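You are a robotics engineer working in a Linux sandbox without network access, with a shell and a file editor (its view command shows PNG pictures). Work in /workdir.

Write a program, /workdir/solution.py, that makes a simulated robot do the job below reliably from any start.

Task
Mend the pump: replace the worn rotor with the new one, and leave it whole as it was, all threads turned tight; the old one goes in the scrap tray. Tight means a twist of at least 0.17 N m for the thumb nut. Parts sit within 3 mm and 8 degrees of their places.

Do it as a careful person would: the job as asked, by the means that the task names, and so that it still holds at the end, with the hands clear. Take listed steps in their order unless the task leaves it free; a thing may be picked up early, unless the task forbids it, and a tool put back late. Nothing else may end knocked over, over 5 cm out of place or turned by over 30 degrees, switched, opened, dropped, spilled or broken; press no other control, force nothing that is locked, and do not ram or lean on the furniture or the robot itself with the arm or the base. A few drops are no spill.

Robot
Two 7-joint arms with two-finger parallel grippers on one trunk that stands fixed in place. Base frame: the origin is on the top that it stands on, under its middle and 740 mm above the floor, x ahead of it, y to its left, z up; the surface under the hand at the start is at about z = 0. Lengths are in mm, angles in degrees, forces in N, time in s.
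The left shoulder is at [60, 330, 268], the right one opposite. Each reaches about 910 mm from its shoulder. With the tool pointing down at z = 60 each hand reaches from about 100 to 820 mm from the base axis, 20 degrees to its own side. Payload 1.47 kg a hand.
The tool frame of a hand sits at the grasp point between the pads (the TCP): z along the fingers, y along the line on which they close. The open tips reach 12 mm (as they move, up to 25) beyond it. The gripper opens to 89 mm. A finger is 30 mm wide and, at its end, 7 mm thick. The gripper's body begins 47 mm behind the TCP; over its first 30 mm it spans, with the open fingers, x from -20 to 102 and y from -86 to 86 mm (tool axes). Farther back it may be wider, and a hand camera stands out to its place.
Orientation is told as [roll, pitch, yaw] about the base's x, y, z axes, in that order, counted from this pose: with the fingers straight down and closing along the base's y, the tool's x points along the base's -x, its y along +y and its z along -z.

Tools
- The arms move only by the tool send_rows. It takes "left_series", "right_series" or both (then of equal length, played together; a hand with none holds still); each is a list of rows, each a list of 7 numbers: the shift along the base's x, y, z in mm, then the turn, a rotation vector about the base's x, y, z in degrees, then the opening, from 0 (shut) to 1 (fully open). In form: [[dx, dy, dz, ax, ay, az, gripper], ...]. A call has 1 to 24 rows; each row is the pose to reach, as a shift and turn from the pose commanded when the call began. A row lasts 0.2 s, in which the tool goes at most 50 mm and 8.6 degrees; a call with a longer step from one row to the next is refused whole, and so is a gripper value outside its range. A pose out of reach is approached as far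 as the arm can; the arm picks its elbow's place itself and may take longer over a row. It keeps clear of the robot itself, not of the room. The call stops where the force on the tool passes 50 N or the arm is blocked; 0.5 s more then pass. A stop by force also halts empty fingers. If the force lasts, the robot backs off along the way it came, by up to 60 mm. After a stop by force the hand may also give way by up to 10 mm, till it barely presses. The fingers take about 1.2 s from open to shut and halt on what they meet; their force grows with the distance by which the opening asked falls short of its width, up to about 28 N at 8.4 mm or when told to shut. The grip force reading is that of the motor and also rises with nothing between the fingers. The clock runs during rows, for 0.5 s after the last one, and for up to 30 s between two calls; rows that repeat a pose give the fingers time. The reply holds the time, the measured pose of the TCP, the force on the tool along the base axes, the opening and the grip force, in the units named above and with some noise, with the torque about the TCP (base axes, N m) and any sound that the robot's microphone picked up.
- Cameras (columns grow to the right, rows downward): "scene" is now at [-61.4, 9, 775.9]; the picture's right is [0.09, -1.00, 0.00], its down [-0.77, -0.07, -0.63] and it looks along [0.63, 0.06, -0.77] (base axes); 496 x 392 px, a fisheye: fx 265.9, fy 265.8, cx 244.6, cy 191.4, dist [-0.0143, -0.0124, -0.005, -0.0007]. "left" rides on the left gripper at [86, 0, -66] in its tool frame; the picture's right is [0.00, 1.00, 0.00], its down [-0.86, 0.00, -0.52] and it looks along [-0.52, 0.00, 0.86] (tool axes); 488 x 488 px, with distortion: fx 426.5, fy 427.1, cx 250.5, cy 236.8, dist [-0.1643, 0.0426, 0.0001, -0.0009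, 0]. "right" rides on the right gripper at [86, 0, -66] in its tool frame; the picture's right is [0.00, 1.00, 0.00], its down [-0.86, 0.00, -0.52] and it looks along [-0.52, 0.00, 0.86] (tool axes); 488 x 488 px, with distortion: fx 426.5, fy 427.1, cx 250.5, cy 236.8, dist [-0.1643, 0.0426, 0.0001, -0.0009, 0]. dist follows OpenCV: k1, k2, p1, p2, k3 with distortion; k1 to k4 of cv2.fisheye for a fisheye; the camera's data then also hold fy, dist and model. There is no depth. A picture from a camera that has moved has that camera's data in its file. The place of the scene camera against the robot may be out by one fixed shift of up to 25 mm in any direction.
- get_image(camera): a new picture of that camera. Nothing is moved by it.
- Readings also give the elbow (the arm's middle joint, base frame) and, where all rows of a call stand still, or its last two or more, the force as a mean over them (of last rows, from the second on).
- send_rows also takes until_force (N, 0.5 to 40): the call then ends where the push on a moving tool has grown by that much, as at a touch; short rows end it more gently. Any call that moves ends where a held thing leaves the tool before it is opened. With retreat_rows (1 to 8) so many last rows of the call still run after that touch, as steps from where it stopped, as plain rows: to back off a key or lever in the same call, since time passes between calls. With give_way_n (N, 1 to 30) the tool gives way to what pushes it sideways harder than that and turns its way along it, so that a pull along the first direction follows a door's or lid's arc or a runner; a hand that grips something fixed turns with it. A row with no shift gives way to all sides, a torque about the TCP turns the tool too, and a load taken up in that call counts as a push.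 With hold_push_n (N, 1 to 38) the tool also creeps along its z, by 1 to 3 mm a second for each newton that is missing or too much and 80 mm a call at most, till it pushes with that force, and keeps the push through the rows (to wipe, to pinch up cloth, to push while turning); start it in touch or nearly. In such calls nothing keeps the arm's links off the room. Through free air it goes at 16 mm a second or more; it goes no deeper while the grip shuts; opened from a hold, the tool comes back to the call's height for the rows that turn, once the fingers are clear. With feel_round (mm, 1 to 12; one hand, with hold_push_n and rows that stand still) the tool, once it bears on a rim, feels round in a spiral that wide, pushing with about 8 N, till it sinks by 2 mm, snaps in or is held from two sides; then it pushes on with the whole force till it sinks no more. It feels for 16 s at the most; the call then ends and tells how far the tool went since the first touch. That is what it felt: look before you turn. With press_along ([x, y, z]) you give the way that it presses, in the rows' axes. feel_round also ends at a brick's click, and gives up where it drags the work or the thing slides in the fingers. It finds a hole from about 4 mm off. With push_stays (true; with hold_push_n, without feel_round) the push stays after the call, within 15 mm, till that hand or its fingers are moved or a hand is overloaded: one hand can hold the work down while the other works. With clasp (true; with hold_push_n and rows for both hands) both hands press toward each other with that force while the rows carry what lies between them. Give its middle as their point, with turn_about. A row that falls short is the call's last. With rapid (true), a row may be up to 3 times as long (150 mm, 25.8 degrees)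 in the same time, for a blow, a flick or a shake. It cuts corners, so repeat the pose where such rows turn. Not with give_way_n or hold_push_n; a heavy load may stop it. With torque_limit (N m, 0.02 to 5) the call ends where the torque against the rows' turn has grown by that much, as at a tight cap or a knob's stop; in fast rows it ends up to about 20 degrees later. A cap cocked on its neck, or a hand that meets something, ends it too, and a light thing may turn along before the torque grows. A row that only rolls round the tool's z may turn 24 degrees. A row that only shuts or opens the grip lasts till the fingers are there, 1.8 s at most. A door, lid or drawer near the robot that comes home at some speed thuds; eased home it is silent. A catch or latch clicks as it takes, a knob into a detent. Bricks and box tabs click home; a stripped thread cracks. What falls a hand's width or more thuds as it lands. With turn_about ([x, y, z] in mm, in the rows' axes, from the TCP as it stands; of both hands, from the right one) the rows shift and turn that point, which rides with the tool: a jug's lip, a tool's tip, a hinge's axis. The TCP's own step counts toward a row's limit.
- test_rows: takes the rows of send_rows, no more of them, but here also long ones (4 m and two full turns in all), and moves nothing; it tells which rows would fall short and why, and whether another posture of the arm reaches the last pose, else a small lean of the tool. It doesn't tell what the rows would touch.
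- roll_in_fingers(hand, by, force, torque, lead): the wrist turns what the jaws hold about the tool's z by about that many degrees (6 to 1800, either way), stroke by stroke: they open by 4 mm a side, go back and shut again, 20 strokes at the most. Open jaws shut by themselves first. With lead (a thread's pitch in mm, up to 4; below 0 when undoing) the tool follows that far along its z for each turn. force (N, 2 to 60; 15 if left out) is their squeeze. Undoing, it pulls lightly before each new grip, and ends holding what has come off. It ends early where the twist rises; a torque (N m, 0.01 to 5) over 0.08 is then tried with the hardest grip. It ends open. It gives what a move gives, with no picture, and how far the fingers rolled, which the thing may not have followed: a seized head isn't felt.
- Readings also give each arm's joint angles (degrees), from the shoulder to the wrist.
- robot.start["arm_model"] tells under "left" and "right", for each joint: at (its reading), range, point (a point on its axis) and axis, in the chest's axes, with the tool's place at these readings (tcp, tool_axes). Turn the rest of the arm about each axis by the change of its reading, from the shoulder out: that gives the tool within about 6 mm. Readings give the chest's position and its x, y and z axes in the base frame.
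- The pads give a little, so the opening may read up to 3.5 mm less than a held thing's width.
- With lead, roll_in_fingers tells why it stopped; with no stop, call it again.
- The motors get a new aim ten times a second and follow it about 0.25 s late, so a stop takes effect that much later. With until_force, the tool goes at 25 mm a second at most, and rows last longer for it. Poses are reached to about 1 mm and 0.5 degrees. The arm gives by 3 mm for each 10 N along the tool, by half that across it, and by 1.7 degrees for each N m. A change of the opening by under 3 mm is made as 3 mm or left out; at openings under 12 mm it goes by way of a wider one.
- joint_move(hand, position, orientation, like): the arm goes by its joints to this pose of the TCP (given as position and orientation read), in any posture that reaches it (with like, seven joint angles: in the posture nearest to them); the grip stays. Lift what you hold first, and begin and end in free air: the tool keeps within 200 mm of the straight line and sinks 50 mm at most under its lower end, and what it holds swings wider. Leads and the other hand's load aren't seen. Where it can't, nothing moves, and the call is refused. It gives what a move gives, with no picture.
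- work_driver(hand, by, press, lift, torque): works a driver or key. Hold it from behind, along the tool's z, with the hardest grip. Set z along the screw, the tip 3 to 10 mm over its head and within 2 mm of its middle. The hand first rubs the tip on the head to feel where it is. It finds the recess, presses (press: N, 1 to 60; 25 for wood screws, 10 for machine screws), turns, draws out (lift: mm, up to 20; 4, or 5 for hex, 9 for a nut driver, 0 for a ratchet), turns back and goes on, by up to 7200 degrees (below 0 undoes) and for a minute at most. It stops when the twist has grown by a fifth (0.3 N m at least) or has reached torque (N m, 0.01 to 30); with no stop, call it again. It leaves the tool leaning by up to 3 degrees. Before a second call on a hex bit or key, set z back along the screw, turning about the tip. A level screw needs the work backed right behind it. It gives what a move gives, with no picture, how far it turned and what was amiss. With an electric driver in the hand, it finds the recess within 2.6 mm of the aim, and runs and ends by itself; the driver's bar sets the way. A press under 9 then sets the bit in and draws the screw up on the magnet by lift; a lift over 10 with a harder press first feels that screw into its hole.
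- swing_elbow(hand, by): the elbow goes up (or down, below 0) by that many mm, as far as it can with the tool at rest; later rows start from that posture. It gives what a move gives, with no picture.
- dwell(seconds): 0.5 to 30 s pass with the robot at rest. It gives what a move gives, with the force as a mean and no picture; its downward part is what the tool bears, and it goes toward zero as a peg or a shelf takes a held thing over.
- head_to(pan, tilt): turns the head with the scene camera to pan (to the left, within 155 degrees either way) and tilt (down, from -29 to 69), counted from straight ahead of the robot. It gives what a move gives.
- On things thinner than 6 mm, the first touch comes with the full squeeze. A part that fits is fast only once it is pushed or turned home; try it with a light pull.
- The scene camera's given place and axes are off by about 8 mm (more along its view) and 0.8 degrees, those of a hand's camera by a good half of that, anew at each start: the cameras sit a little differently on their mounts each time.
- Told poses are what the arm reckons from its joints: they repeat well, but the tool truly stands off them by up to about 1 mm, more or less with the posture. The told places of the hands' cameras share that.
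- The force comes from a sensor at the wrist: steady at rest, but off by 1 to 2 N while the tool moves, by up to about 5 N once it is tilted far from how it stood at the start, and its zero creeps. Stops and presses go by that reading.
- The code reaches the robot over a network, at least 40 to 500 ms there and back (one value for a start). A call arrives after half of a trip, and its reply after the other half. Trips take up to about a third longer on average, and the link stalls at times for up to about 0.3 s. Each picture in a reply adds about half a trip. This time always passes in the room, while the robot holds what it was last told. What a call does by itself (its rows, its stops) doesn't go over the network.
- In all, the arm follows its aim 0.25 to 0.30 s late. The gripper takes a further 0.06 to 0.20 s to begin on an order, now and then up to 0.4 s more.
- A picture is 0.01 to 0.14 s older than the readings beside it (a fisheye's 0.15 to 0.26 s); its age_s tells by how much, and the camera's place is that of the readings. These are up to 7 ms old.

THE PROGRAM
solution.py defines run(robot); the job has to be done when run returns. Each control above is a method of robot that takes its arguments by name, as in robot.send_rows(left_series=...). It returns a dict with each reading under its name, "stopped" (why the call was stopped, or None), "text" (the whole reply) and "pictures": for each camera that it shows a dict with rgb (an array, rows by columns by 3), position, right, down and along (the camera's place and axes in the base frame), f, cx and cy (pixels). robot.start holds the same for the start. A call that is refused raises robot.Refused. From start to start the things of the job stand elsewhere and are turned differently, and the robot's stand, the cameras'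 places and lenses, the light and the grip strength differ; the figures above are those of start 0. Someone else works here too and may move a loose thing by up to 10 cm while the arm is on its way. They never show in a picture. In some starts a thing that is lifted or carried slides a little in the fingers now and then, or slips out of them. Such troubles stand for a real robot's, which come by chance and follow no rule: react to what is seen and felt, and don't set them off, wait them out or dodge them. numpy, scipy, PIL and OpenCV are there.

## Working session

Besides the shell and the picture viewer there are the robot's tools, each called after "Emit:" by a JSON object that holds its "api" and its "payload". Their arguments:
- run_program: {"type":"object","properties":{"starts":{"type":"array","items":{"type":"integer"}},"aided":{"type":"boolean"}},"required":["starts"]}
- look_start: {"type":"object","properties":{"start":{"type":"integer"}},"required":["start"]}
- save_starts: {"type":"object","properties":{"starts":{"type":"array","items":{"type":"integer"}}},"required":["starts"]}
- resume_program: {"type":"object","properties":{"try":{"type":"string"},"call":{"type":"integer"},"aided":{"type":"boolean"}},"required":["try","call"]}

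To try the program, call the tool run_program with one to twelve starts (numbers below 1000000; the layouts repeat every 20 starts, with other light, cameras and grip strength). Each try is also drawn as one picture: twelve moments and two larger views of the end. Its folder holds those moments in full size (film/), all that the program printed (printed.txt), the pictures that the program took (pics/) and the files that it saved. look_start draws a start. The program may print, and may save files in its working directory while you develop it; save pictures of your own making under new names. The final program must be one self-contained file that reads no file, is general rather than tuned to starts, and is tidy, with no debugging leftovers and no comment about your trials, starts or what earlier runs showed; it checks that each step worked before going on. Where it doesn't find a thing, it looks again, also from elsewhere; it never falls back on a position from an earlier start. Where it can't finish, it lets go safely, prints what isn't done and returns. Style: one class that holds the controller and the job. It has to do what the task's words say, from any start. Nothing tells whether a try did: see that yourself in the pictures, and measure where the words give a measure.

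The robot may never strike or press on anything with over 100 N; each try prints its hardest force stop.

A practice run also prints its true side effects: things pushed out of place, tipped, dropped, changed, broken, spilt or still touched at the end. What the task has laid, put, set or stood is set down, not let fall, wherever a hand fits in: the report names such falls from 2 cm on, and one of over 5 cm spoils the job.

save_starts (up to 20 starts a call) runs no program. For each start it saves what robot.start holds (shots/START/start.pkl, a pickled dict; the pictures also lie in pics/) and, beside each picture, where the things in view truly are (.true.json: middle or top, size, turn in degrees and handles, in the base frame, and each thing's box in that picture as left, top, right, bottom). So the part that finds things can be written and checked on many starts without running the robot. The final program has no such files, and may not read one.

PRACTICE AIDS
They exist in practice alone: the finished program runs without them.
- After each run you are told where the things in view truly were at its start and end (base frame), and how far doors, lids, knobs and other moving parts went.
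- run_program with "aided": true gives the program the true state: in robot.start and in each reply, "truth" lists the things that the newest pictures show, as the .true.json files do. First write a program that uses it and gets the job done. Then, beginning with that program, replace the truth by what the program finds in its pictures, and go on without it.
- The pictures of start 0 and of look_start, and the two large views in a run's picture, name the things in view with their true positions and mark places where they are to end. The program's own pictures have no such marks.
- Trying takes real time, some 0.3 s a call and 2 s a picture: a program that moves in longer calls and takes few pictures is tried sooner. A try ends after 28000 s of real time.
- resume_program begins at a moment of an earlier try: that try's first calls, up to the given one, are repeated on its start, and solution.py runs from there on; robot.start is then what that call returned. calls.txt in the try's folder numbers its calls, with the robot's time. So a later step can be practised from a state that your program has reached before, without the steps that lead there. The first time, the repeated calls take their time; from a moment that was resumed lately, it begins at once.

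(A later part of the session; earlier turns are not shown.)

```bash
cd /workdir; wc -l dev/core.py; sed -n 1,330p dev/core.py
```

```text
896 dev/core.py
"""Mends the pump: nuts and cover off, worn rotor to the tray, new rotor in, all back on.

Lengths are in mm, angles in degrees, and a pose is a 4 x 4 matrix in the base frame.
A part's own frame lies at the middle of its foot. A hand's frame lies at the TCP; with the
fingers down its z points up, the jaws close along its y and the camera is on its -x side.
"""
import cv2
import numpy as np
from numpy.linalg import inv, norm
from scipy.spatial import cKDTree
from scipy.spatial.transform import Rotation

SIDE = {'right': -1, 'left': 1}
SHOULDER = (60, 330)    # the left one, seen from above
REACH = (215, 670)      # good distances from a shoulder, with the fingers down
CROSSING = 170          # how far a hand works on the other hand's side
BENCH = (70, -540), (660, 540)
OPEN, LOOSE = 0.5, 0.4  # openings: to take a part, to go round a nut
CRUISE = 150            # TCP height at which a held part clears the pump
CALL_BUDGET = 1500

STUD_Y = 52             # the studs stand this far to either side of the shaft
ROTOR_Z, COVER_Z, NUT_Z, THREAD_Z = 56, 74, 79, 84      # heights of the parts' feet on the pump
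TRAY_FLOOR = 4
THREAD_PITCH = 0.8
STROKE = 264            # wrist turn of one stroke on a nut

# grip: TCP height over the foot; width: between the pads; period: turn that leaves it the same
NUT = dict(kind='nut', half=(12.5, 12.5), height=19, grip=28.5, width=24.6, period=0)
COVER = dict(kind='cover', half=(39, 66), height=25, grip=33, width=28.2, period=180)
ROTOR = dict(kind='rotor', half=(23, 23), height=36, grip=45, width=17.9, period=90)
PARTS = {'right nut': NUT, 'left nut': NUT, 'cover': COVER, 'new rotor': ROTOR,
         'worn rotor': dict(ROTOR, kind='worn'),
         'tray': dict(kind='tray', half=(50, 65), height=28, grip=90, period=180)}

# Plan of the half open gripper in the hand's frame: x from, x to, half width, underside.
GRIPPER = ((-15, 15, 36, -26), (-16, 16, 54, 8), (-102, 20, 62, 47), (-102, 50, 55, 75))


class PumpRepair:
    """The controller and the job."""

    def __init__(self, robot):
        self.robot = robot
        self.state = robot.start
        self.calls = 0
        self.aim = {}           # per hand: x, y, z, yaw (not wrapped), pitch
        self.sent = {}          # per hand: the pose that the arm was last told
        self.grip = {hand: 1.0 for hand in SIDE}
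        self.mount = {camera: np.eye(4) for camera in ('left', 'right', 'scene')}
        self.bias = {hand: np.zeros(3) for hand in SIDE}    # camera's reckoning less the arm's
        self.lens = {hand: inv(self.measured(hand)) @ self.told(self.state['pictures'][hand])
                     for hand in SIDE}                      # told camera pose in the hand's frame
        self.pump = {}          # the pump's pose as each camera sees it
        self.where = {}         # last known pose of each part
        self.fitted = {'right nut', 'left nut', 'cover', 'worn rotor'}
        self.tall = np.zeros((0, 3))    # points on the leaflet and other things to keep off
        self.hand = None        # the hand at work; the other one is parked
        self.held = None        # name of the part in it
        self.hold = None        # that part's pose in the hand's frame
        for hand in SIDE:
            self.resync(hand, 0)

    # ---------------------------------------------------------------- geometry

    @staticmethod
    def pose(x=0, y=0, z=0, yaw=0, pitch=0, roll=0):
        pose = np.eye(4)
        pose[:3, :3] = Rotation.from_euler('xyz', [roll, pitch, yaw], degrees=True).as_matrix()
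        pose[:3, 3] = x, y, z
        return pose

    @staticmethod
    def apply(pose, points):
        return points @ pose[:3, :3].T + pose[:3, 3]

    @staticmethod
    def yaw_of(pose):
        return np.degrees(np.arctan2(-pose[0, 1], pose[1, 1]))

    @staticmethod
    def wrap(angle, near=0, period=360):
        return near + (angle - near + period / 2) % period - period / 2

    @staticmethod
    def solid(*rings, at=(0, 0), flat=(0, 0), corners=40):
        """Corners of a convex body of (radius, height) rings; flat draws them out to rounded boxes."""
        angle = (np.arange(corners) + 0.5) * 2 * np.pi / corners
        circle = np.c_[np.cos(angle), np.sin(angle)]
        return np.vstack([np.insert(at + radius * circle + np.sign(circle) * flat, 2, z, axis=1)
                          for radius, z in rings])

    @staticmethod
    def box(half_x, half_y, low, high):
        return np.array([[x, y, z] for x in (-half_x, half_x) for y in (-half_y, half_y)
                         for z in (low, high)], float)

    def shape(self, kind):
        """A thing as convex bodies: name -> (corners, colour channel, sign, bodies hiding it).

        The sign tells whether the channel is higher inside the outline than outside it.
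        A body without a channel only hides others.
        """
        solid, box = self.solid, self.box
        nut = solid((12.26, 4.15), (12.26, 15.4), (9.18, 19))
        if kind == 'nut':
            return {'nut': (nut, 'light', -1, ())}
        if kind == 'tray':
            return {'tray': (solid((11, 0.5), (12, 27.5), flat=(38, 53)), 'red', 1, ())}
        if kind == 'cover':
            holes = {y: (solid((2.75, 5), at=(0, y)), 'blue', -1, ('neck',)) for y in (-STUD_Y, STUD_Y)}
            return {'plate': (box(38.6, 65.8, 5, 5), 'blue', 1, ('neck',)),
                    'neck': (solid((14, 5), (14, 25)), None, 0, ()),
                    'knob': (solid((13.7, 20.8), (11.6, 25)), 'blue', 1, ()), **holes}
        if kind in ('rotor', 'worn', 'scrap'):
            channel, sign = {'rotor': 'blue', 'worn': 'light', 'scrap': 'red'}[kind], -1
            shape = {'stem': (solid((8.93, 16.3), (8.93, 33.3), (7.6, 36)), channel, sign,
                              ('disc', 'foot')),
                     'disc': (solid((21.8, 14.3), (21.8, 16.3)), channel, sign, ('stem', 'foot')),
                     'foot': (solid((21.8, 0), (21.8, 2)), channel, sign, ('stem', 'disc'))}
            for pin in ((17.5, 0), (0, 17.5), (-17.5, 0), (0, -17.5)):
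                shape[pin] = (solid((1.85, 16.3), at=pin, corners=12), 'blue', 1, ('stem',))
            return shape
        nuts = {name: (nut + self.seat_of(name)[:3, 3], 'light', -1, ())
                for name in ('right nut', 'left nut') if name in self.fitted}
        return {'plate': (box(59.3, 99.65, 0, 3), 'blue', 1, ('body', 'head', *nuts)),
                'rim': (solid((31.7, COVER_Z)), 'light', -1, ('knob', *nuts)),
                'body': (box(48, 74, 2, 56), None, 0, ()),
                'head': (box(40, 67, 54, NUT_Z), None, 0, ()),
                'knob': (solid((14, NUT_Z), (14, 99)), None, 0, ()), **nuts}

    def seat_of(self, name):
        """Where a part belongs, in the pump's frame."""
        if PARTS[name] is NUT:
            return self.pose(0, SIDE[name.split()[0]] * STUD_Y, NUT_Z)
        return self.pose(z=COVER_Z if name == 'cover' else ROTOR_Z)

    # ------------------------------------------------------------------ vision

    def told(self, picture):
        """The pose that is given for a picture's camera."""
        pose = self.pose(*picture['position'])
        axes = np.array([picture['right'], picture['down'], picture['along']]).T
        pose[:3, :3] = Rotation.from_matrix(axes).as_matrix()
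        return pose

    def take(self, camera):
        """A new picture, with colours relative to the bench's wood and the fingers masked.

        A hand's camera tells its place more finely than the arm does, so the hand goes by it.
        """
        view = dict(self.call('get_image', camera=camera)['pictures'][camera])
        view['told'] = self.told(view)
        view['eye'] = inv(view['told'] @ self.mount[camera])
        rgb = cv2.GaussianBlur(view['rgb'].astype(np.float32), (0, 0), 0.8) + 1
        r, g, b = cv2.split(rgb)
        wood = (r > 1.12 * g) & (r < 1.55 * g) & (b > 0.45 * g) & (b < 0.82 * g) & (g > 40)
        tone = np.median(rgb[wood], axis=0) if wood.sum() > 500 else (150, 112, 72)
        view['colour'] = rgb / np.float32(tone)
        r, g, b = cv2.split(view['colour'])
        view.update(light=(r + 2 * g + b) / 4, blue=b - g, red=r - g, free=np.ones_like(g))
        if camera in SIDE:
            self.bias[camera] = np.zeros(3)
            view['arm'] = self.measured(camera)
            view['hand'] = self.sent[camera] = view['told'] @ inv(self.lens[camera])
            self.bias[camera] = view['hand'][:3, 3] - view['arm'][:3, 3]
            for finger in self.fingers(self.state[camera + '_width']):
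                pixels = self.project(view, self.apply(view['eye'] @ view['hand'], finger))
                cv2.fillConvexPoly(view['free'], cv2.convexHull(np.int32(pixels)), 0)
        return view

    def fingers(self, width):
        """Boxes round the two fingers, in the hand's frame."""
        tip = -np.interp(width, [13, 31, 44, 67, 89], [25.2, 24.7, 23.5, 19.3, 12])
        return [self.box(15.5, thick / 2 + 0.6, tip + low, tip + 65)
                + [0, side * (width + thick) / 2, 0]
                for side in (-1, 1) for thick, low in ((7, -0.6), (14, 15), (36, 36))]

    @staticmethod
    def project(view, points):
        """Pixels of points that are given in the camera's frame."""
        xy = points[..., :2] / np.maximum(points[..., 2:], 1)
        r2, k = (xy ** 2).sum(-1, keepdims=True), view['dist']
        if view['model'] == 'fisheye':
            r = np.sqrt(r2) + 1e-9
            a = np.arctan(r)
            xy = xy * a * (1 + k[0] * a ** 2 + k[1] * a ** 4 + k[2] * a ** 6 + k[3] * a ** 8) / r
        else:
            skew = np.array([k[3], k[2]])
            xy = (xy * (1 + k[0] * r2 + k[1] * r2 ** 2 + k[4] * r2 ** 3 + 2 * (xy @ skew)[..., None])
                  + r2 * skew)
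        return np.clip(xy * [view['f'], view['fy']] + [view['cx'], view['cy']], -5000, 5000)

    @staticmethod
    def sample(image, pixels):
        """The image's values at a 2-D array of pixels; zero outside of it."""
        return cv2.remap(image, np.float32(pixels), None, cv2.INTER_LINEAR)

    def overhead(self, view, z, low, high, cell):
        """The picture laid on a level plane: the cells' places and a mask for each colour."""
        places = np.moveaxis(np.mgrid[low[0]:high[0]:cell, low[1]:high[1]:cell], 0, -1)
        pixels = self.project(view, self.apply(view['eye'], np.insert(places, 2, z, axis=2)))
        seen = self.sample(view['free'], pixels) > 0.99
        r, g, b = cv2.split(self.sample(view['colour'], pixels) + 1e-6)
        warm, cool, light = r / g, b / g, (r + 2 * g + b) / 4
        masks = {'wood': (abs(warm - 1) < 0.14) & (abs(cool - 1) < 0.2),
                 'white': (cool > 1.2) & (light > 1.15),
                 'tray': warm > 1.6,
                 'rotor': (cool < 0.62) & (warm < 1.3) & (light > 0.3),
                 'worn': (light < 0.75) & (warm > 1.05) & (warm < 1.6),
                 'cover': (cool > 1.13) & (cool < 2) & (light > 0.6),
                 'nut': (light < 0.55) & (warm < 1.05) & (cool > 1) & (cool < 2.6)}
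        masks['other'] = ~masks['wood']
        blue = cv2.blur(np.float32((cool > 2.4 * warm) & seen), (int(220 / cell),) * 2)
        masks['pump'] = masks['other'] & (blue > 0.015)
        return places, {name: np.float32(mask & seen) for name, mask in masks.items()}

    def patches(self, view, kind, low, high, count=3):
        """Places where a patch of the thing's colour and size stands out, the best first."""
        z, inner, outer = {'pump': (35, 80, 125), 'tray': (14, 55, 90), 'cover': (5, 45, 85),
                           'rotor': (14, 20, 34), 'worn': (14, 20, 34), 'nut': (12, 11, 22)}[kind]
        cell = max(2, inner / 12)
        places, masks = self.overhead(view, z, low, high, cell)
        reach = int(1.25 * outer / cell)
        distance = cell * norm(np.mgrid[-reach:reach + 1, -reach:reach + 1], axis=0)
        disc, ring = distance < inner, (distance > outer) & (distance < 1.25 * outer)

        def mean(mask, kernel):
            return cv2.filter2D(mask, -1, kernel / kernel.sum(), borderType=cv2.BORDER_CONSTANT)

        score = mean(masks[kind], disc) * (1 - 0.8 * mean(masks['other'], ring))
        found = []
        while len(found) < count and score.max() > 0.1:
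            place = places[np.unravel_index(score.argmax(), score.shape)]
            distance = norm(places - place, axis=2)
            found.append(places[(distance < inner) & (score > 0.9 * score.max())].mean(0))
            score[distance < 2.3 * inner] = 0
        return found

    def outline(self, view, pose, shape):
        """The visible outline of a shape whose pose is given in the camera's frame.

        Per body: its points, their pixels and outward normals, its channel and its sign.
        """
        hulls = {}
        for name, (corners, *_) in shape.items():
            points = self.apply(pose, corners)
            flat = view['f'] * points[:, :2] / np.maximum(points[:, 2:], 1)
            order = cv2.convexHull(np.float32(flat), returnPoints=False).ravel()
            sides = np.roll(flat[order], -1, axis=0) - flat[order]
            hulls[name] = corners[order], flat[order], sides, norm(sides, axis=1) + 1e-9
        outline = []
        for name, (_, channel, sign, hiders) in shape.items():
            if channel is None:
                continue
            corners, flat, sides, lengths = hulls[name]
            ends = np.cumsum(lengths)
            along = np.linspace(0, ends[-1], int(np.clip(ends[-1] / 4, 20, 160)), endpoint=False)
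            side = np.searchsorted(ends, along)
            share = (1 - (ends[side] - along) / lengths[side])[:, None]
            edge = (np.roll(corners, -1, axis=0) - corners)[side]
            points = corners[side] + share * edge
            pixels = self.project(view, self.apply(pose, points))
            tangent = self.project(view, self.apply(pose, points + 0.01 * edge)) - pixels
            normals = tangent[:, ::-1] * [1, -1] / (norm(tangent, axis=1, keepdims=True) + 1e-12)
            across = pixels[:, None] + np.array([[-3], [3]]) * normals[:, None]
            shown = self.sample(view['free'], across).min(1) > 0.99
            own = flat[side] + share * sides[side]
            for hider in hiders:
                _, starts, walls, spans = hulls[hider]
                outward = walls[:, ::-1] * [1, -1] / spans[:, None]
                shown &= ((own[:, None] - starts) * outward).sum(2).max(1) > 3
            if shown.any():
                outline.append((points[shown], pixels[shown], normals[shown], channel, sign))
        return outline

    def search(self, view, shape, poses, radius, step):
        """Of these poses, each shifted all over a level square, the one that fits best."""
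        shifts = np.mgrid[-radius:radius + 0.1:step, -radius:radius + 0.1:step, 0:1].reshape(3, -1).T
        moved = shifts @ view['eye'][:3, :3].T
        best, best_score = poses[0], -np.inf
        for pose in poses:
            seen_as = view['eye'] @ pose
            gap = max(2.0, 0.7 * step * view['f'] / max(seen_as[2, 3], 50))
            score = np.zeros(len(shifts))
            for points, _, normals, channel, sign in self.outline(view, seen_as, shape):
                pixels = self.project(view, self.apply(seen_as, points) + moved[:, None])
                inside, outside = (self.sample(view[channel], pixels + way * gap * normals)
                                   for way in (-1, 1))
                score += np.clip(sign * (inside - outside), -0.2, 0.2).sum(1)
            if score.max() > best_score:
                best, best_score = self.pose(*shifts[score.argmax()]) @ pose, score.max()
        return best

    def edges(self, view, pixels, normals, channel, sign, reach):
        """The picture's edges next to an outline, and a weight for each."""
        steps = np.arange(-reach - 1.5, reach + 1.6, 0.5)
        across = pixels[:, None] + steps[:, None] * normals[:, None]
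        tangent = (normals[:, ::-1] * [-1, 1])[:, None]
        profile = sum(self.sample(view[channel], across + way * tangent) for way in (-1, 0, 1)) / 3
        slope = np.maximum(sign * (profile[:, :-4] - profile[:, 4:]), 0)
        before, here, after = slope[:, :-2], slope[:, 1:-1], slope[:, 2:]
        peaks = here * ((here >= before) & (here >= after))
        steps = steps[3:-3]
        best = np.arange(len(pixels)), (peaks * np.exp(-0.5 * (steps / reach) ** 2)).argmax(1)
        bend = np.minimum(before[best] - 2 * here[best] + after[best], -1e-6)
        offset = steps[best[1]] + np.clip(0.25 * (before[best] - after[best]) / bend, -0.5, 0.5)
        return pixels + offset[:, None] * normals, np.clip((peaks[best] - 0.03) / 0.1, 0, 1)

    def fit(self, views, shape, poses, spread, start=None, reaches=(8, 5, 3, 3, 2)):
        """Fits a shape to the edges in some views.

        poses(values) gives its pose in each camera's frame; spread tells how far each value
        may stray from zero. Returns the values and the share of the outline that is borne out.
        """
        prior = 1 / np.square(spread)
        values = np.zeros(len(spread)) if start is None else np.array(start, float)
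        for reach in reaches:
            pieces = [(index, points, normals,
                       *self.edges(views[index], pixels, normals, channel, sign, reach))
                      for index, pose in enumerate(poses(values))
                      for points, pixels, normals, channel, sign
                      in self.outline(views[index], pose, shape)]
            if not pieces:
                return values, 0

            def misses(trial):
                placed = poses(trial)
                return np.concatenate([
                    ((self.project(views[i], self.apply(placed[i], points)) - edges) * normals).sum(1)
```

```bash
cd /workdir; cat dev/hook.py; cat dev/build.sh; cat dev/x2.py; cat dev/off.py; cat dev/show.py
```

```text
# ======================= development only =======================
import time as _time, pickle as _pickle, traceback as _tb
np.set_printoptions(suppress=True, linewidth=200, precision=2)
def _f(v, n=1): return '[' + ' '.join(('%.' + str(n) + 'f') % x for x in np.ravel(v)) + ']'
def _p(T):
    return 'None' if T is None else _f([*T[:3, 3], *Rotation.from_matrix(T[:3, :3]).as_euler('xyz', degrees=True)[::-1]])
class Dev(PumpRepair):
    WALL = 2400
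    def __init__(s, robot):
        s.t0 = _time.time(); s.pics = []; s.states = {}; s.truth = None; s.log = open('log.txt', 'w')
        super().__init__(robot)
    def say(s, *a, top=False):
        print('%4d %6.1f' % (s.calls, s.state['time_s']), *a, file=s.log, flush=True)
        if top: print('%4d %6.1f' % (s.calls, s.state['time_s']), *a)
    def call(s, control, **kw):
        if _time.time() - s.t0 > s.WALL or s.calls > 1700: raise SystemError('watchdog')
        r = super().call(control, **kw)
        if control == 'get_image':
            c = kw['camera']; p = dict(r['pictures'][c]); p['png'] = cv2.imencode('.png', p.pop('rgb')[:, :, ::-1])[1]
            if c != 'scene': p.update(tcp=s.state[c + '_position'], ori=s.state[c + '_orientation'], width=s.state[c + '_width'])
            p.update(cam=c, truth=r.get('truth'), mount=s.mount[c], pump=dict(s.pump), fitted=set(s.fitted), held=s.held, hold=s.hold, where=dict(s.where), call=s.calls, lens=dict(s.lens))
            s.pics.append(p); s.truth = r.get('truth')
            s.say('PIC', len(s.pics) - 1, c, '; '.join('%s %s y%.0f t%.0f' % (x['name'], _f([*x['centre'][:2], x['foot_top_z'][0]], 0), x['yaw'], x['tilt']) for x in (s.truth or []) if 'centre' in x and x['name'] != 'leaflet'))
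        else:
            h = s.hand or 'right'; S = s.state
            extra = [l for l in r['text'].split('\n') if l and not l.startswith(('left_', 'right_', 'left joints', 'right joints', 'chest', 'head', 'time_s', 'stops so far'))]
            s.say(control, h[0], {k: v for k, v in kw.items() if 'series' not in k and k not in ('hand', 'like', 'position', 'orientation')} or '', 'p', _f(S[h + '_position']), 'o', _f(S[h + '_orientation']), 'F', _f(S[h + '_contact_force']), 'M', _f(S[h + '_moment'], 2), 'w', S[h + '_width'], 'g', S[h + '_gripper_force'], 'j', _f(S[h + '_joint angles'], 0), ' | '.join(x[:200] for x in extra).replace("the force on the tool changed by as much as was asked; the commanded pose now lies on the row's line, as far along as the tool got", 'TOUCH'))
            odd = [x for x in extra if 'as much as was asked' not in x and 'torque grew' not in x]
            if odd and control != 'dwell': s.say('  !!', control, ' | '.join(odd)[:300], top=True)
        return r
    def match(s, view, kind, *a, **k):
        P, q = super().match(view, kind, *a, **k); s.say('   match', kind, _p(P), 'q %.2f' % q); return P, q
    def fit(s, *a, **k):
        v, q = super().fit(*a, **k); s.lastq = q; return v, q
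    def calibrate(s, hand):
        super().calibrate(hand); s.say('CAL', hand, 'mount', _p(s.mount[hand]), 'pump', _p(s.pump[hand]), 'lens', _f(s.lens[hand][:3,3],2), 'q %.2f' % s.lastq)
    def in_hand(s, *a, **k):
        H, q = super().in_hand(*a, **k); s.say('HOLD', s.held, _p(s.hold), '->', _p(H), 'q %.2f' % q, 'world', _p(a[0]['hand'] @ H)); return H, q
    def run(s):
        try: super().run()
        except BaseException: _tb.print_exc(); print(_tb.format_exc()); s.say(_tb.format_exc())
        s.say('END wall %.0f' % (_time.time() - s.t0), top=True)
        _pickle.dump(s.pics, open('pics.pkl', 'wb')); _pickle.dump(s.states, open('states.pkl', 'wb'))
def _trace(name):
    def f(s, *a, **k):
        if name in ('take_off', 'scrap', 'put_on', 'free_hand', 'locate', 'insert', 'screw_on'): s.states[s.calls, name] = _pickle.dumps({k: v for k, v in vars(s).items() if k not in ('robot', 'state', 'log', 'pics', 'states', 't0', 'truth')})
        s.say('>>', name, *[_p(x) if getattr(x, 'shape', 0) == (4, 4) else x for x in a]); return getattr(PumpRepair, name)(s, *a, **k)
    setattr(Dev, name, f)
for _n in TRACE: 
    if hasattr(PumpRepair, _n): _trace(_n)
def run(robot):
    Dev(robot).run()
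#!/bin/bash
cd /workdir
{ cat dev/core.py; echo; echo "TRACE='take_off scrap put_on locate grasp set_down insert unscrew screw_on tighten free_hand survey park pick'.split()"; cat dev/hook.py; for f in "$@"; do cat $f; done; } > solution.py
python3 -c "import solution"

class X(Dev):
    def call(s,control,**kw):
        print(control,kw); r=super().call(control,**kw); print(r['text'] if control!='get_image' else ''); return r
    def run(s):
        P=_pickle.load(open('/workdir/runs/008_start0/pics.pkl','rb'))
        s.pump={'right':s.pose(309.4,0.4,0,0.1),'left':s.pose(309.4,0.4,0,0.1),'scene':P[-1]['pump']['scene']}
        s.hand='right'; s.grip['right']=0.5; s.fitted={'worn rotor'}
        o=P[0]; o=dict(o,rgb=cv2.imdecode(o['png'],1)[:,:,::-1])
        real=s.call; s.call=lambda *a,**k:{'pictures':{'scene':o}}
        view=s.take('scene'); s.call=real
        view['eye'] = view['eye'] @ s.pump['scene'] @ inv(s.pump['right'])
        s.map_bench(view)
        for name in ('tray', 'new rotor'):
            for place in s.patches(view, PARTS[name]['kind'], *BENCH, count=1):
                s.where[name] = s.pose(*place); print(name,place)
        s.where['cover']=s.pose(142,150)
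        xy=s.where['tray'][:2,3]
        yaw,_=s.stance(xy,90,s.obstacles('tray'),0,180); print(yaw,s.aim)
        try: s.travel(xy,yaw,150,0.5)
        except Exception as e: print(e)
def run(robot): X(robot).run()
import sys, pickle, numpy as np, cv2, json, glob
sys.path.insert(0,'/workdir/dev')
np.set_printoptions(suppress=True,linewidth=200,precision=2)
import importlib
core=importlib.import_module('core')
from scipy.spatial.transform import Rotation as R
from numpy.linalg import inv,norm
NOM=np.eye(4); NOM[:3,:3]=R.from_euler('xyz',[148.86,0,90],degrees=True).as_matrix(); NOM[:3,3]=-86.4,0,66
class Off(core.PumpRepair):
    def __init__(s):
        s.mount={c:np.eye(4) for c in ('left','right','scene')}
        s.fitted={'right nut','left nut','cover','worn rotor'}; s.pump={}; s.where={}; s.held=None; s.sent={}; s.bias={}; s.lens={h:NOM for h in ('left','right')}
    def call(s,k,camera=None): return {'pictures':{camera:s.pic}}
    def measured(s,h): return s.pose(*s.pic['tcp'],*s.pic['ori'][::-1])
    def load(s,p,cam):
        if isinstance(p,str): p=pickle.load(open(p,'rb'))
        if 'png' in p: p=dict(p,rgb=cv2.imdecode(p['png'],1)[:,:,::-1])
        if 'lens' in p: s.lens=p['lens']
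        if 'mount' in p: s.mount[cam]=p['mount']
        s.pic=p; s.state={cam+'_width':p.get('width',89)}
        return s.take(cam)
    def draw(s,v,items=(),sc=1.0):
        im=v['rgb'][:,:,::-1].copy()
        im=cv2.resize(im,None,fx=sc,fy=sc,interpolation=cv2.INTER_CUBIC)
        f=cv2.resize(v['free'],None,fx=sc,fy=sc)
        cs,_=cv2.findContours(np.uint8(f<0.5),cv2.RETR_EXTERNAL,cv2.CHAIN_APPROX_NONE); cv2.drawContours(im,cs,-1,(255,0,255),1)
        for shape,pose in items:
            if isinstance(shape,str): shape=s.shape(shape)
            for _,px,*_ in s.outline(v,v['eye']@pose,shape):
                for p in px: cv2.circle(im,tuple(int(round(c)) for c in (p+.5)*sc-.5),1,(0,255,0),-1)
        return im
def grid(ims,cols):
    H=max(i.shape[0] for i in ims); W=max(i.shape[1] for i in ims)
    ims=[cv2.copyMakeBorder(i,0,H-i.shape[0],0,W-i.shape[1],0) for i in ims]
    while len(ims)%cols: ims.append(ims[0]*0)
    return np.vstack([np.hstack(ims[i:i+cols]) for i in range(0,len(ims),cols)])
from off import *
# show.py run idx... : draws pictures with the true parts' outlines (calibrated mount)
o=Off(); P=pickle.load(open(f'/workdir/runs/{sys.argv[1]}/pics.pkl','rb')); ims=[]
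sc=float(sys.argv[2]); cols=int(sys.argv[3])
for i in sys.argv[4:]:
    p=P[int(i)]; o.mount[p['cam']]=p['mount']; v=o.load(p,p['cam']); im=o.draw(v,[],sc); cv2.putText(im,f'{sys.argv[1]} #{i}',(3,14),0,0.5,(0,255,0),1); ims.append(im)
cv2.imwrite('/workdir/dev/a.png',grid(ims,cols))
```

```bash
cd /workdir; sed -n 330,620p dev/core.py
```

```text
                    ((self.project(views[i], self.apply(placed[i], points)) - edges) * normals).sum(1)
                    for i, points, normals, edges, _ in pieces])

            strength = np.concatenate([piece[-1] for piece in pieces])
            miss = misses(values)
            slopes = np.array([(misses(values + nudge) - miss) / 0.01
                               for nudge in 0.01 * np.eye(len(values))])
            change = np.zeros(len(values))
            for scale in np.geomspace(reach + 1, max(2, reach / 3), 8):
                weights = strength / (1 + ((miss + change @ slopes) / scale) ** 2) ** 2
                change = -np.linalg.solve((slopes * weights) @ slopes.T + np.diag(prior),
                                          slopes @ (weights * miss) + prior * values)
            values = values + change
        return values, np.mean((abs(miss + change @ slopes) < 1.2) & (strength > 0.3))

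    def match(self, view, kind, guess, radius=9, step=1.5, period=0):
        """The pose of an upright thing near a guess, and how well the picture bears it out."""
        shape = self.shape(kind)
        turns = np.arange(-period / 2, period / 2, 3) if period else [0]
        pose = self.search(view, shape, [guess @ self.pose(yaw=turn) for turn in turns], radius, step)
        values, quality = self.fit(
            [view], shape, lambda v: [view['eye'] @ pose @ self.pose(v[0], v[1], 0, v[2])],
            (10, 10, 10 if period else 0.01))
        pose = pose @ self.pose(values[0], values[1], 0, values[2])
        shown = self.sample(view['free'], self.project(
            view, self.apply(view['eye'] @ pose, next(iter(shape.values()))[0]))[None]).mean()
        return pose, quality * min(1, shown / 0.7)

    # ------------------------------------------------------------------ motion

    def call(self, control, **arguments):
        self.calls += 1
        if self.calls == CALL_BUDGET:
            raise TimeoutError('too many attempts')
        reply = getattr(self.robot, control)(**arguments)
        if 'left_position' in reply:
            self.state = reply
        return reply

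    def reading(self, name):
        return self.state[f'{self.hand}_{name}']

    def measured(self, hand):
        roll, pitch, yaw = self.state[hand + '_orientation']
        return self.pose(*self.state[hand + '_position'] + self.bias[hand], yaw, pitch, roll)

    def resync(self, hand, near_yaw):
        """Takes the measured pose as the commanded one."""
        pose = self.sent[hand] = self.measured(hand)
        pitch = np.degrees(np.arctan2(-pose[2, 0], pose[2, 2]))
        self.aim[hand] = np.array([*pose[:3, 3], self.wrap(self.yaw_of(pose), near_yaw),
                                   pitch if abs(pitch) > 1.5 else 0])

    def row(self, aim):
        hand = self.hand
        turn = self.pose(*aim)[:3, :3] @ self.sent[hand][:3, :3].T
        turn = Rotation.from_matrix(turn).as_rotvec(degrees=True)
        swing = aim[3] - self.aim[hand][3]
        if abs(swing) > 90 and swing * turn[2] < 0:
            turn *= 1 - 360 / norm(turn)
        return [*map(float, aim[:3] - self.sent[hand][:3, 3]), *map(float, turn), self.grip[hand]]

    def move(self, xy=None, z=None, yaw=None, pitch=None, grip=None, step=35, turn=8, **limit):
        """Sets the fingers, then moves in a straight line. False if that was stopped."""
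        hand = self.hand
        start, goal = self.aim[hand], self.aim[hand].copy()
        for index, value in ((slice(0, 2), xy), (2, z), (3, yaw), (4, pitch)):
            if value is not None:
                goal[index] = value
        way = goal - start
        count = int(np.ceil(max(norm(way[:3]) / step, norm(way[3:]) / turn) - 1e-6))
        path = list(np.linspace(start, goal, count + 1)[0 if turn > 8 else 1:])
        rows = []
        if grip not in (None, self.grip[hand]):
            self.grip[hand] = grip
            rows.append([0, 0, 0, 0, 0, 0, grip])
        while rows or path:
            leg, path = [self.aim[hand], *path[:23]], path[23:]
            rows += [self.row(aim) for aim in leg[1:]]
            stopped = self.call('send_rows', **{hand + '_series': rows}, **limit)['stopped']
            rows, reached = [], self.measured(hand)[:3, 3]
            if stopped and 'until_force' in limit and "row's line" in stopped:
                self.aim[hand] = start + way * ((reached - start[:3]) @ way[:3]) / (way[:3] @ way[:3])
                self.sent[hand] = self.pose(*self.aim[hand])
            elif stopped or norm(reached - leg[-1][:3]) > 5:
                self.resync(hand, (leg[0][3] + leg[-1][3]) / 2)
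                stopped = True
            elif len(leg) > 1:
                self.aim[hand], self.sent[hand] = leg[-1], self.pose(*leg[-1])
            self.check_hold()
            if stopped:
                return False
        return True

    def go(self, *goal, **options):
        """A move through free air, which has to arrive."""
        if not self.move(*goal, **options):
            raise RuntimeError(f'the {self.hand} hand did not get through: {self.state["stopped"]}')

    def roll(self, yaw, **options):
        return self.move(yaw=yaw, turn=24, **options)

    def travel(self, xy, yaw, z=CRUISE, grip=None):
        """Goes to a place by way of the height at which all on the bench is cleared."""
        hand, top = self.hand, max(z, CRUISE)
        far = norm(self.aim[hand][:2] - xy) > 12 or abs(self.aim[hand][3] - yaw) > 12
        if far and self.aim[hand][2] < CRUISE - 1:
            self.go(z=top)
        self.go(xy, top if far else z, yaw, 0, grip)
        self.go(z=z)

    def park(self, hand):
        """Takes a hand out to its side, in a posture that leaves the wrist free to turn."""
        self.hand = hand
        place = np.array([260, SIDE[hand] * 500, 320])
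        yaw = self.bearing(place[:2]) + SIDE[hand] * 45
        if self.aim[hand][2] < 200:
            self.move(z=200)
        self.move(place[:2], place[2], grip=1.0)
        try:
            self.call('joint_move', hand=hand, position=place.tolist(), orientation=[0, 0, float(yaw)],
                      like=[-25, -35, 0, 125, 0, 90, -135])
            self.aim[hand] = np.array([*place, yaw, 0])
            self.sent[hand] = self.pose(*self.aim[hand])
        except self.robot.Refused:
            self.move(yaw=yaw)
        if norm(self.measured(hand)[:3, 3] - place) > 3:
            self.resync(hand, yaw)
        self.hand = None

    def use(self, hand):
        if self.hand not in (None, hand):
            self.park(self.hand)
        self.hand = hand

    # ---------------------------------------------------------------- planning

    def bearing(self, xy):
        """The direction from the working arm's shoulder to a place."""
        return np.degrees(np.arctan2(xy[1] - SIDE[self.hand] * SHOULDER[1], xy[0] - SHOULDER[0]))

    @staticmethod
    def spare_reach(hand, xy):
        distance = norm(xy - np.multiply(SHOULDER, [1, SIDE[hand]]), axis=-1)
        return np.min([distance - REACH[0], REACH[1] - distance,
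                       CROSSING + SIDE[hand] * xy[..., 1]], axis=0)

    def hand_for(self, *places):
        """The hand that reaches all these places; the right one where both do."""
        return max(SIDE, key=lambda hand: min(0, *(self.spare_reach(hand, xy) for xy in places)))

    def obstacles(self, *ignored):
        """Points (x, y, height) on top of all that the gripper has to keep off."""
        pump = self.pump['right']
        blocks = [(self.pose(5), (45, 45), 700), (pump, (60, 100), 5), (pump, (50, 76), 56),
                  (pump, (46, 67), COVER_Z), (pump, (13, 65), 99 if 'cover' in self.fitted else 92)]
        blocks += [(self.pose(SHOULDER[0], side * SHOULDER[1]), (60, 60), 350) for side in (-1, 1)]
        blocks += [(pose, PARTS[name]['half'], pose[2, 3] + PARTS[name]['height'])
                   for name, pose in self.where.items() if name not in (*self.fitted, *ignored)]
        points = [self.tall]
        for pose, half, height in blocks:
            x, y = np.meshgrid(*(np.linspace(-h, h, int(h / 4) + 1) for h in half))
            top = self.apply(pose, np.c_[x.ravel(), y.ravel(), 0 * x.ravel()])
            top[:, 2] = height
            points.append(top)
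        return np.vstack(points)

    def clearance(self, pose, points):
        x, y, z = self.apply(inv(pose), points).T
        return min(norm(np.maximum([np.maximum(near - x, x - far), abs(y) - half, under - z], 0),
                        axis=0).min() for near, far, half, under in GRIPPER)

    def stance(self, xy, z, points, square=0, period=0, strict=False):
        """The hand's yaw that leaves it most room at a place, and that room.

        Yaws that differ from square by whole periods are preferred or, if strict, required.
        """
        side, bearing = SIDE[self.hand], self.bearing(xy)
        points = points[norm(points[:, :2] - xy, axis=1) < 170]
        options = []
        for turn in np.arange(0, 360, period if strict and period else 15):
            swing = side * (square + turn - bearing) % 360
            if 20 <= swing <= 340:
                yaw = bearing + side * swing
                room = self.clearance(self.pose(*xy, z, yaw), points) if len(points) else 99
                askew = bool(period and turn % period)
                flipped = bool(strict and period == 180 and turn)
                score = min(room, 22) - 0.03 * abs(swing - 55) - 9 * askew - 20 * flipped
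                options.append((score, yaw, room))
        return max(options)[1:]

    def free_spot(self, name):
        """A clear place for a part near the pump, in the scene camera's sight, and a yaw."""
        part, pump = PARTS[name], self.pump[self.hand]
        points = self.obstacles(name)
        spots = np.mgrid[130:560:12, -450:450:12].reshape(2, -1).T
        gap = cKDTree(points[:, :2]).query(spots)[0]
        spots = spots[(gap > max(50, norm(part['half']) + 18)) & (self.spare_reach(self.hand, spots) > 15)]
        cost = norm(spots - pump[:2, 3], axis=1) + np.maximum(spots[:, 0] - pump[0, 3], 0)
        square = self.aim[self.hand][3]
        for spot in spots[np.argsort(cost)][:300]:
            yaw, room = self.stance(spot, part['grip'], points, square, part['period'])
            if room > 20:
                return spot, yaw
        raise RuntimeError(f'there is no free place for the {name}')

    # ----------------------------------------------------------------- looking

    def survey(self):
        """A picture of the whole bench, with both hands out of the way."""
        if self.hand:
            self.park(self.hand)
        view = self.take('scene')
        if 'right' in self.pump:
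            view['eye'] = view['eye'] @ self.pump['scene'] @ inv(self.pump['right'])
        return view

    def find_pump(self):
        for pan, tilt in ((0, 62), (20, 50), (-20, 50)):
            self.call('head_to', pan=pan, tilt=tilt)
            view = self.survey()
            found = [self.match(view, 'pump', self.pose(*place), 21, 3, 180)
                     for place in self.patches(view, 'pump', *BENCH)]
            pose, quality = max(found, key=lambda item: item[1], default=(None, 0))
            if quality > 0.52:
                self.pump['scene'] = self.pose(*pose[:2, 3], 0, self.wrap(self.yaw_of(pose), 0, 180))
                return view
        raise RuntimeError('the pump is not in sight')

    def calibrate(self, hand):
        """Views the pump from all round, to find it and how the camera sits on the hand."""
        self.use(hand)
        guess = self.pump.get('right', self.pump['scene'])
        self.travel(guess[:2, 3], self.bearing(guess[:2, 3]) + SIDE[hand] * 55, 235, 1.0)
        views = [self.take(hand)]
        guess, _ = self.match(views[0], 'pump', guess, 57, 3, 12)
        shape, values = self.shape('pump'), np.zeros(9)

        def placed(v):
            return guess @ self.pose(v[6], v[7], 0, v[8])

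        def poses(v):
            return [inv(view['told'] @ self.pose(*v[:6])) @ placed(v) for view in views]

        for y, swing, z in ((-45, 45, 150), (0, 135, 160), (45, 225, 150), (0, 315, 160)):
            xy = self.apply(placed(values), np.array([0, y, 0]))[:2]
            self.travel(xy, self.bearing(xy) + SIDE[hand] * swing, z)
            views.append(self.take(hand))
            values, quality = self.fit(views, shape, poses, (8, 8, 8, 1, 1, 1, 10, 10, 3), values,
                                       (28, 20, 14, 8, 5, 3, 2))
        if quality < 0.55:
            raise RuntimeError(f'the {hand} camera does not find the pump')
        self.mount[hand], self.pump[hand] = self.pose(*values[:6]), placed(values)
        lens = np.mean([inv(view['arm']) @ view['told'] for view in views[1:]], axis=0)
        lens[:3, :3] = Rotation.from_matrix(lens[:3, :3]).as_matrix()
        self.lens[hand] = lens

    def map_bench(self, view):
        """Notes the large things on the bench, such as the leaflet, as obstacles."""
        cell = 4
        places, masks = self.overhead(view, 0, (0, -680), (800, 680), cell)
        pixels = self.project(view, self.apply(view['eye'], np.insert(places, 2, 0, axis=2)))
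        shadow = np.zeros_like(view['free'])
        pump = np.vstack([self.box(70, 110, 0, 3), self.box(48, 75, 0, 100)])
        corners = self.project(view, self.apply(view['eye'] @ self.pump['right'], pump))
        cv2.fillConvexPoly(shadow, cv2.convexHull(np.int32(corners)), 1)
        large = masks['other'] * (self.sample(shadow, pixels) < 0.5)
        large *= 1 - cv2.dilate(masks['tray'], np.ones((5, 5)))
        large = cv2.morphologyEx(np.uint8(large), cv2.MORPH_OPEN, np.ones((15, 15), np.uint8))
        depth = cell * cv2.distanceTransform(large, cv2.DIST_L2, 3)
        points = np.dstack([places, np.minimum(20 + 4 * depth, 280)])[::2, ::2]
        self.tall = points[large[::2, ::2] > 0]

    def prepare(self):
        for hand in SIDE:
            self.park(hand)
        view = self.find_pump()
        for hand in ('left', 'right'):
            self.calibrate(hand)
        view['eye'] = view['eye'] @ self.pump['scene'] @ inv(self.pump['right'])
        self.map_bench(view)
        for name in ('tray', 'new rotor'):
            for place in self.patches(view, PARTS[name]['kind'], *BENCH, count=1):
                self.where[name] = self.pose(*place)

    def sight(self, name, near, radius):
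        """The part's pose, if the working hand's camera sees it standing near a place."""
        part, view = PARTS[name], self.take(self.hand)
        wide = (24, 3) if part['period'] == 180 else (9, 1.5)
        found = [self.match(view, part['kind'], self.pose(*place), *wide, part['period'])
                 for place in self.patches(view, part['kind'], near - radius, near + radius)]
```

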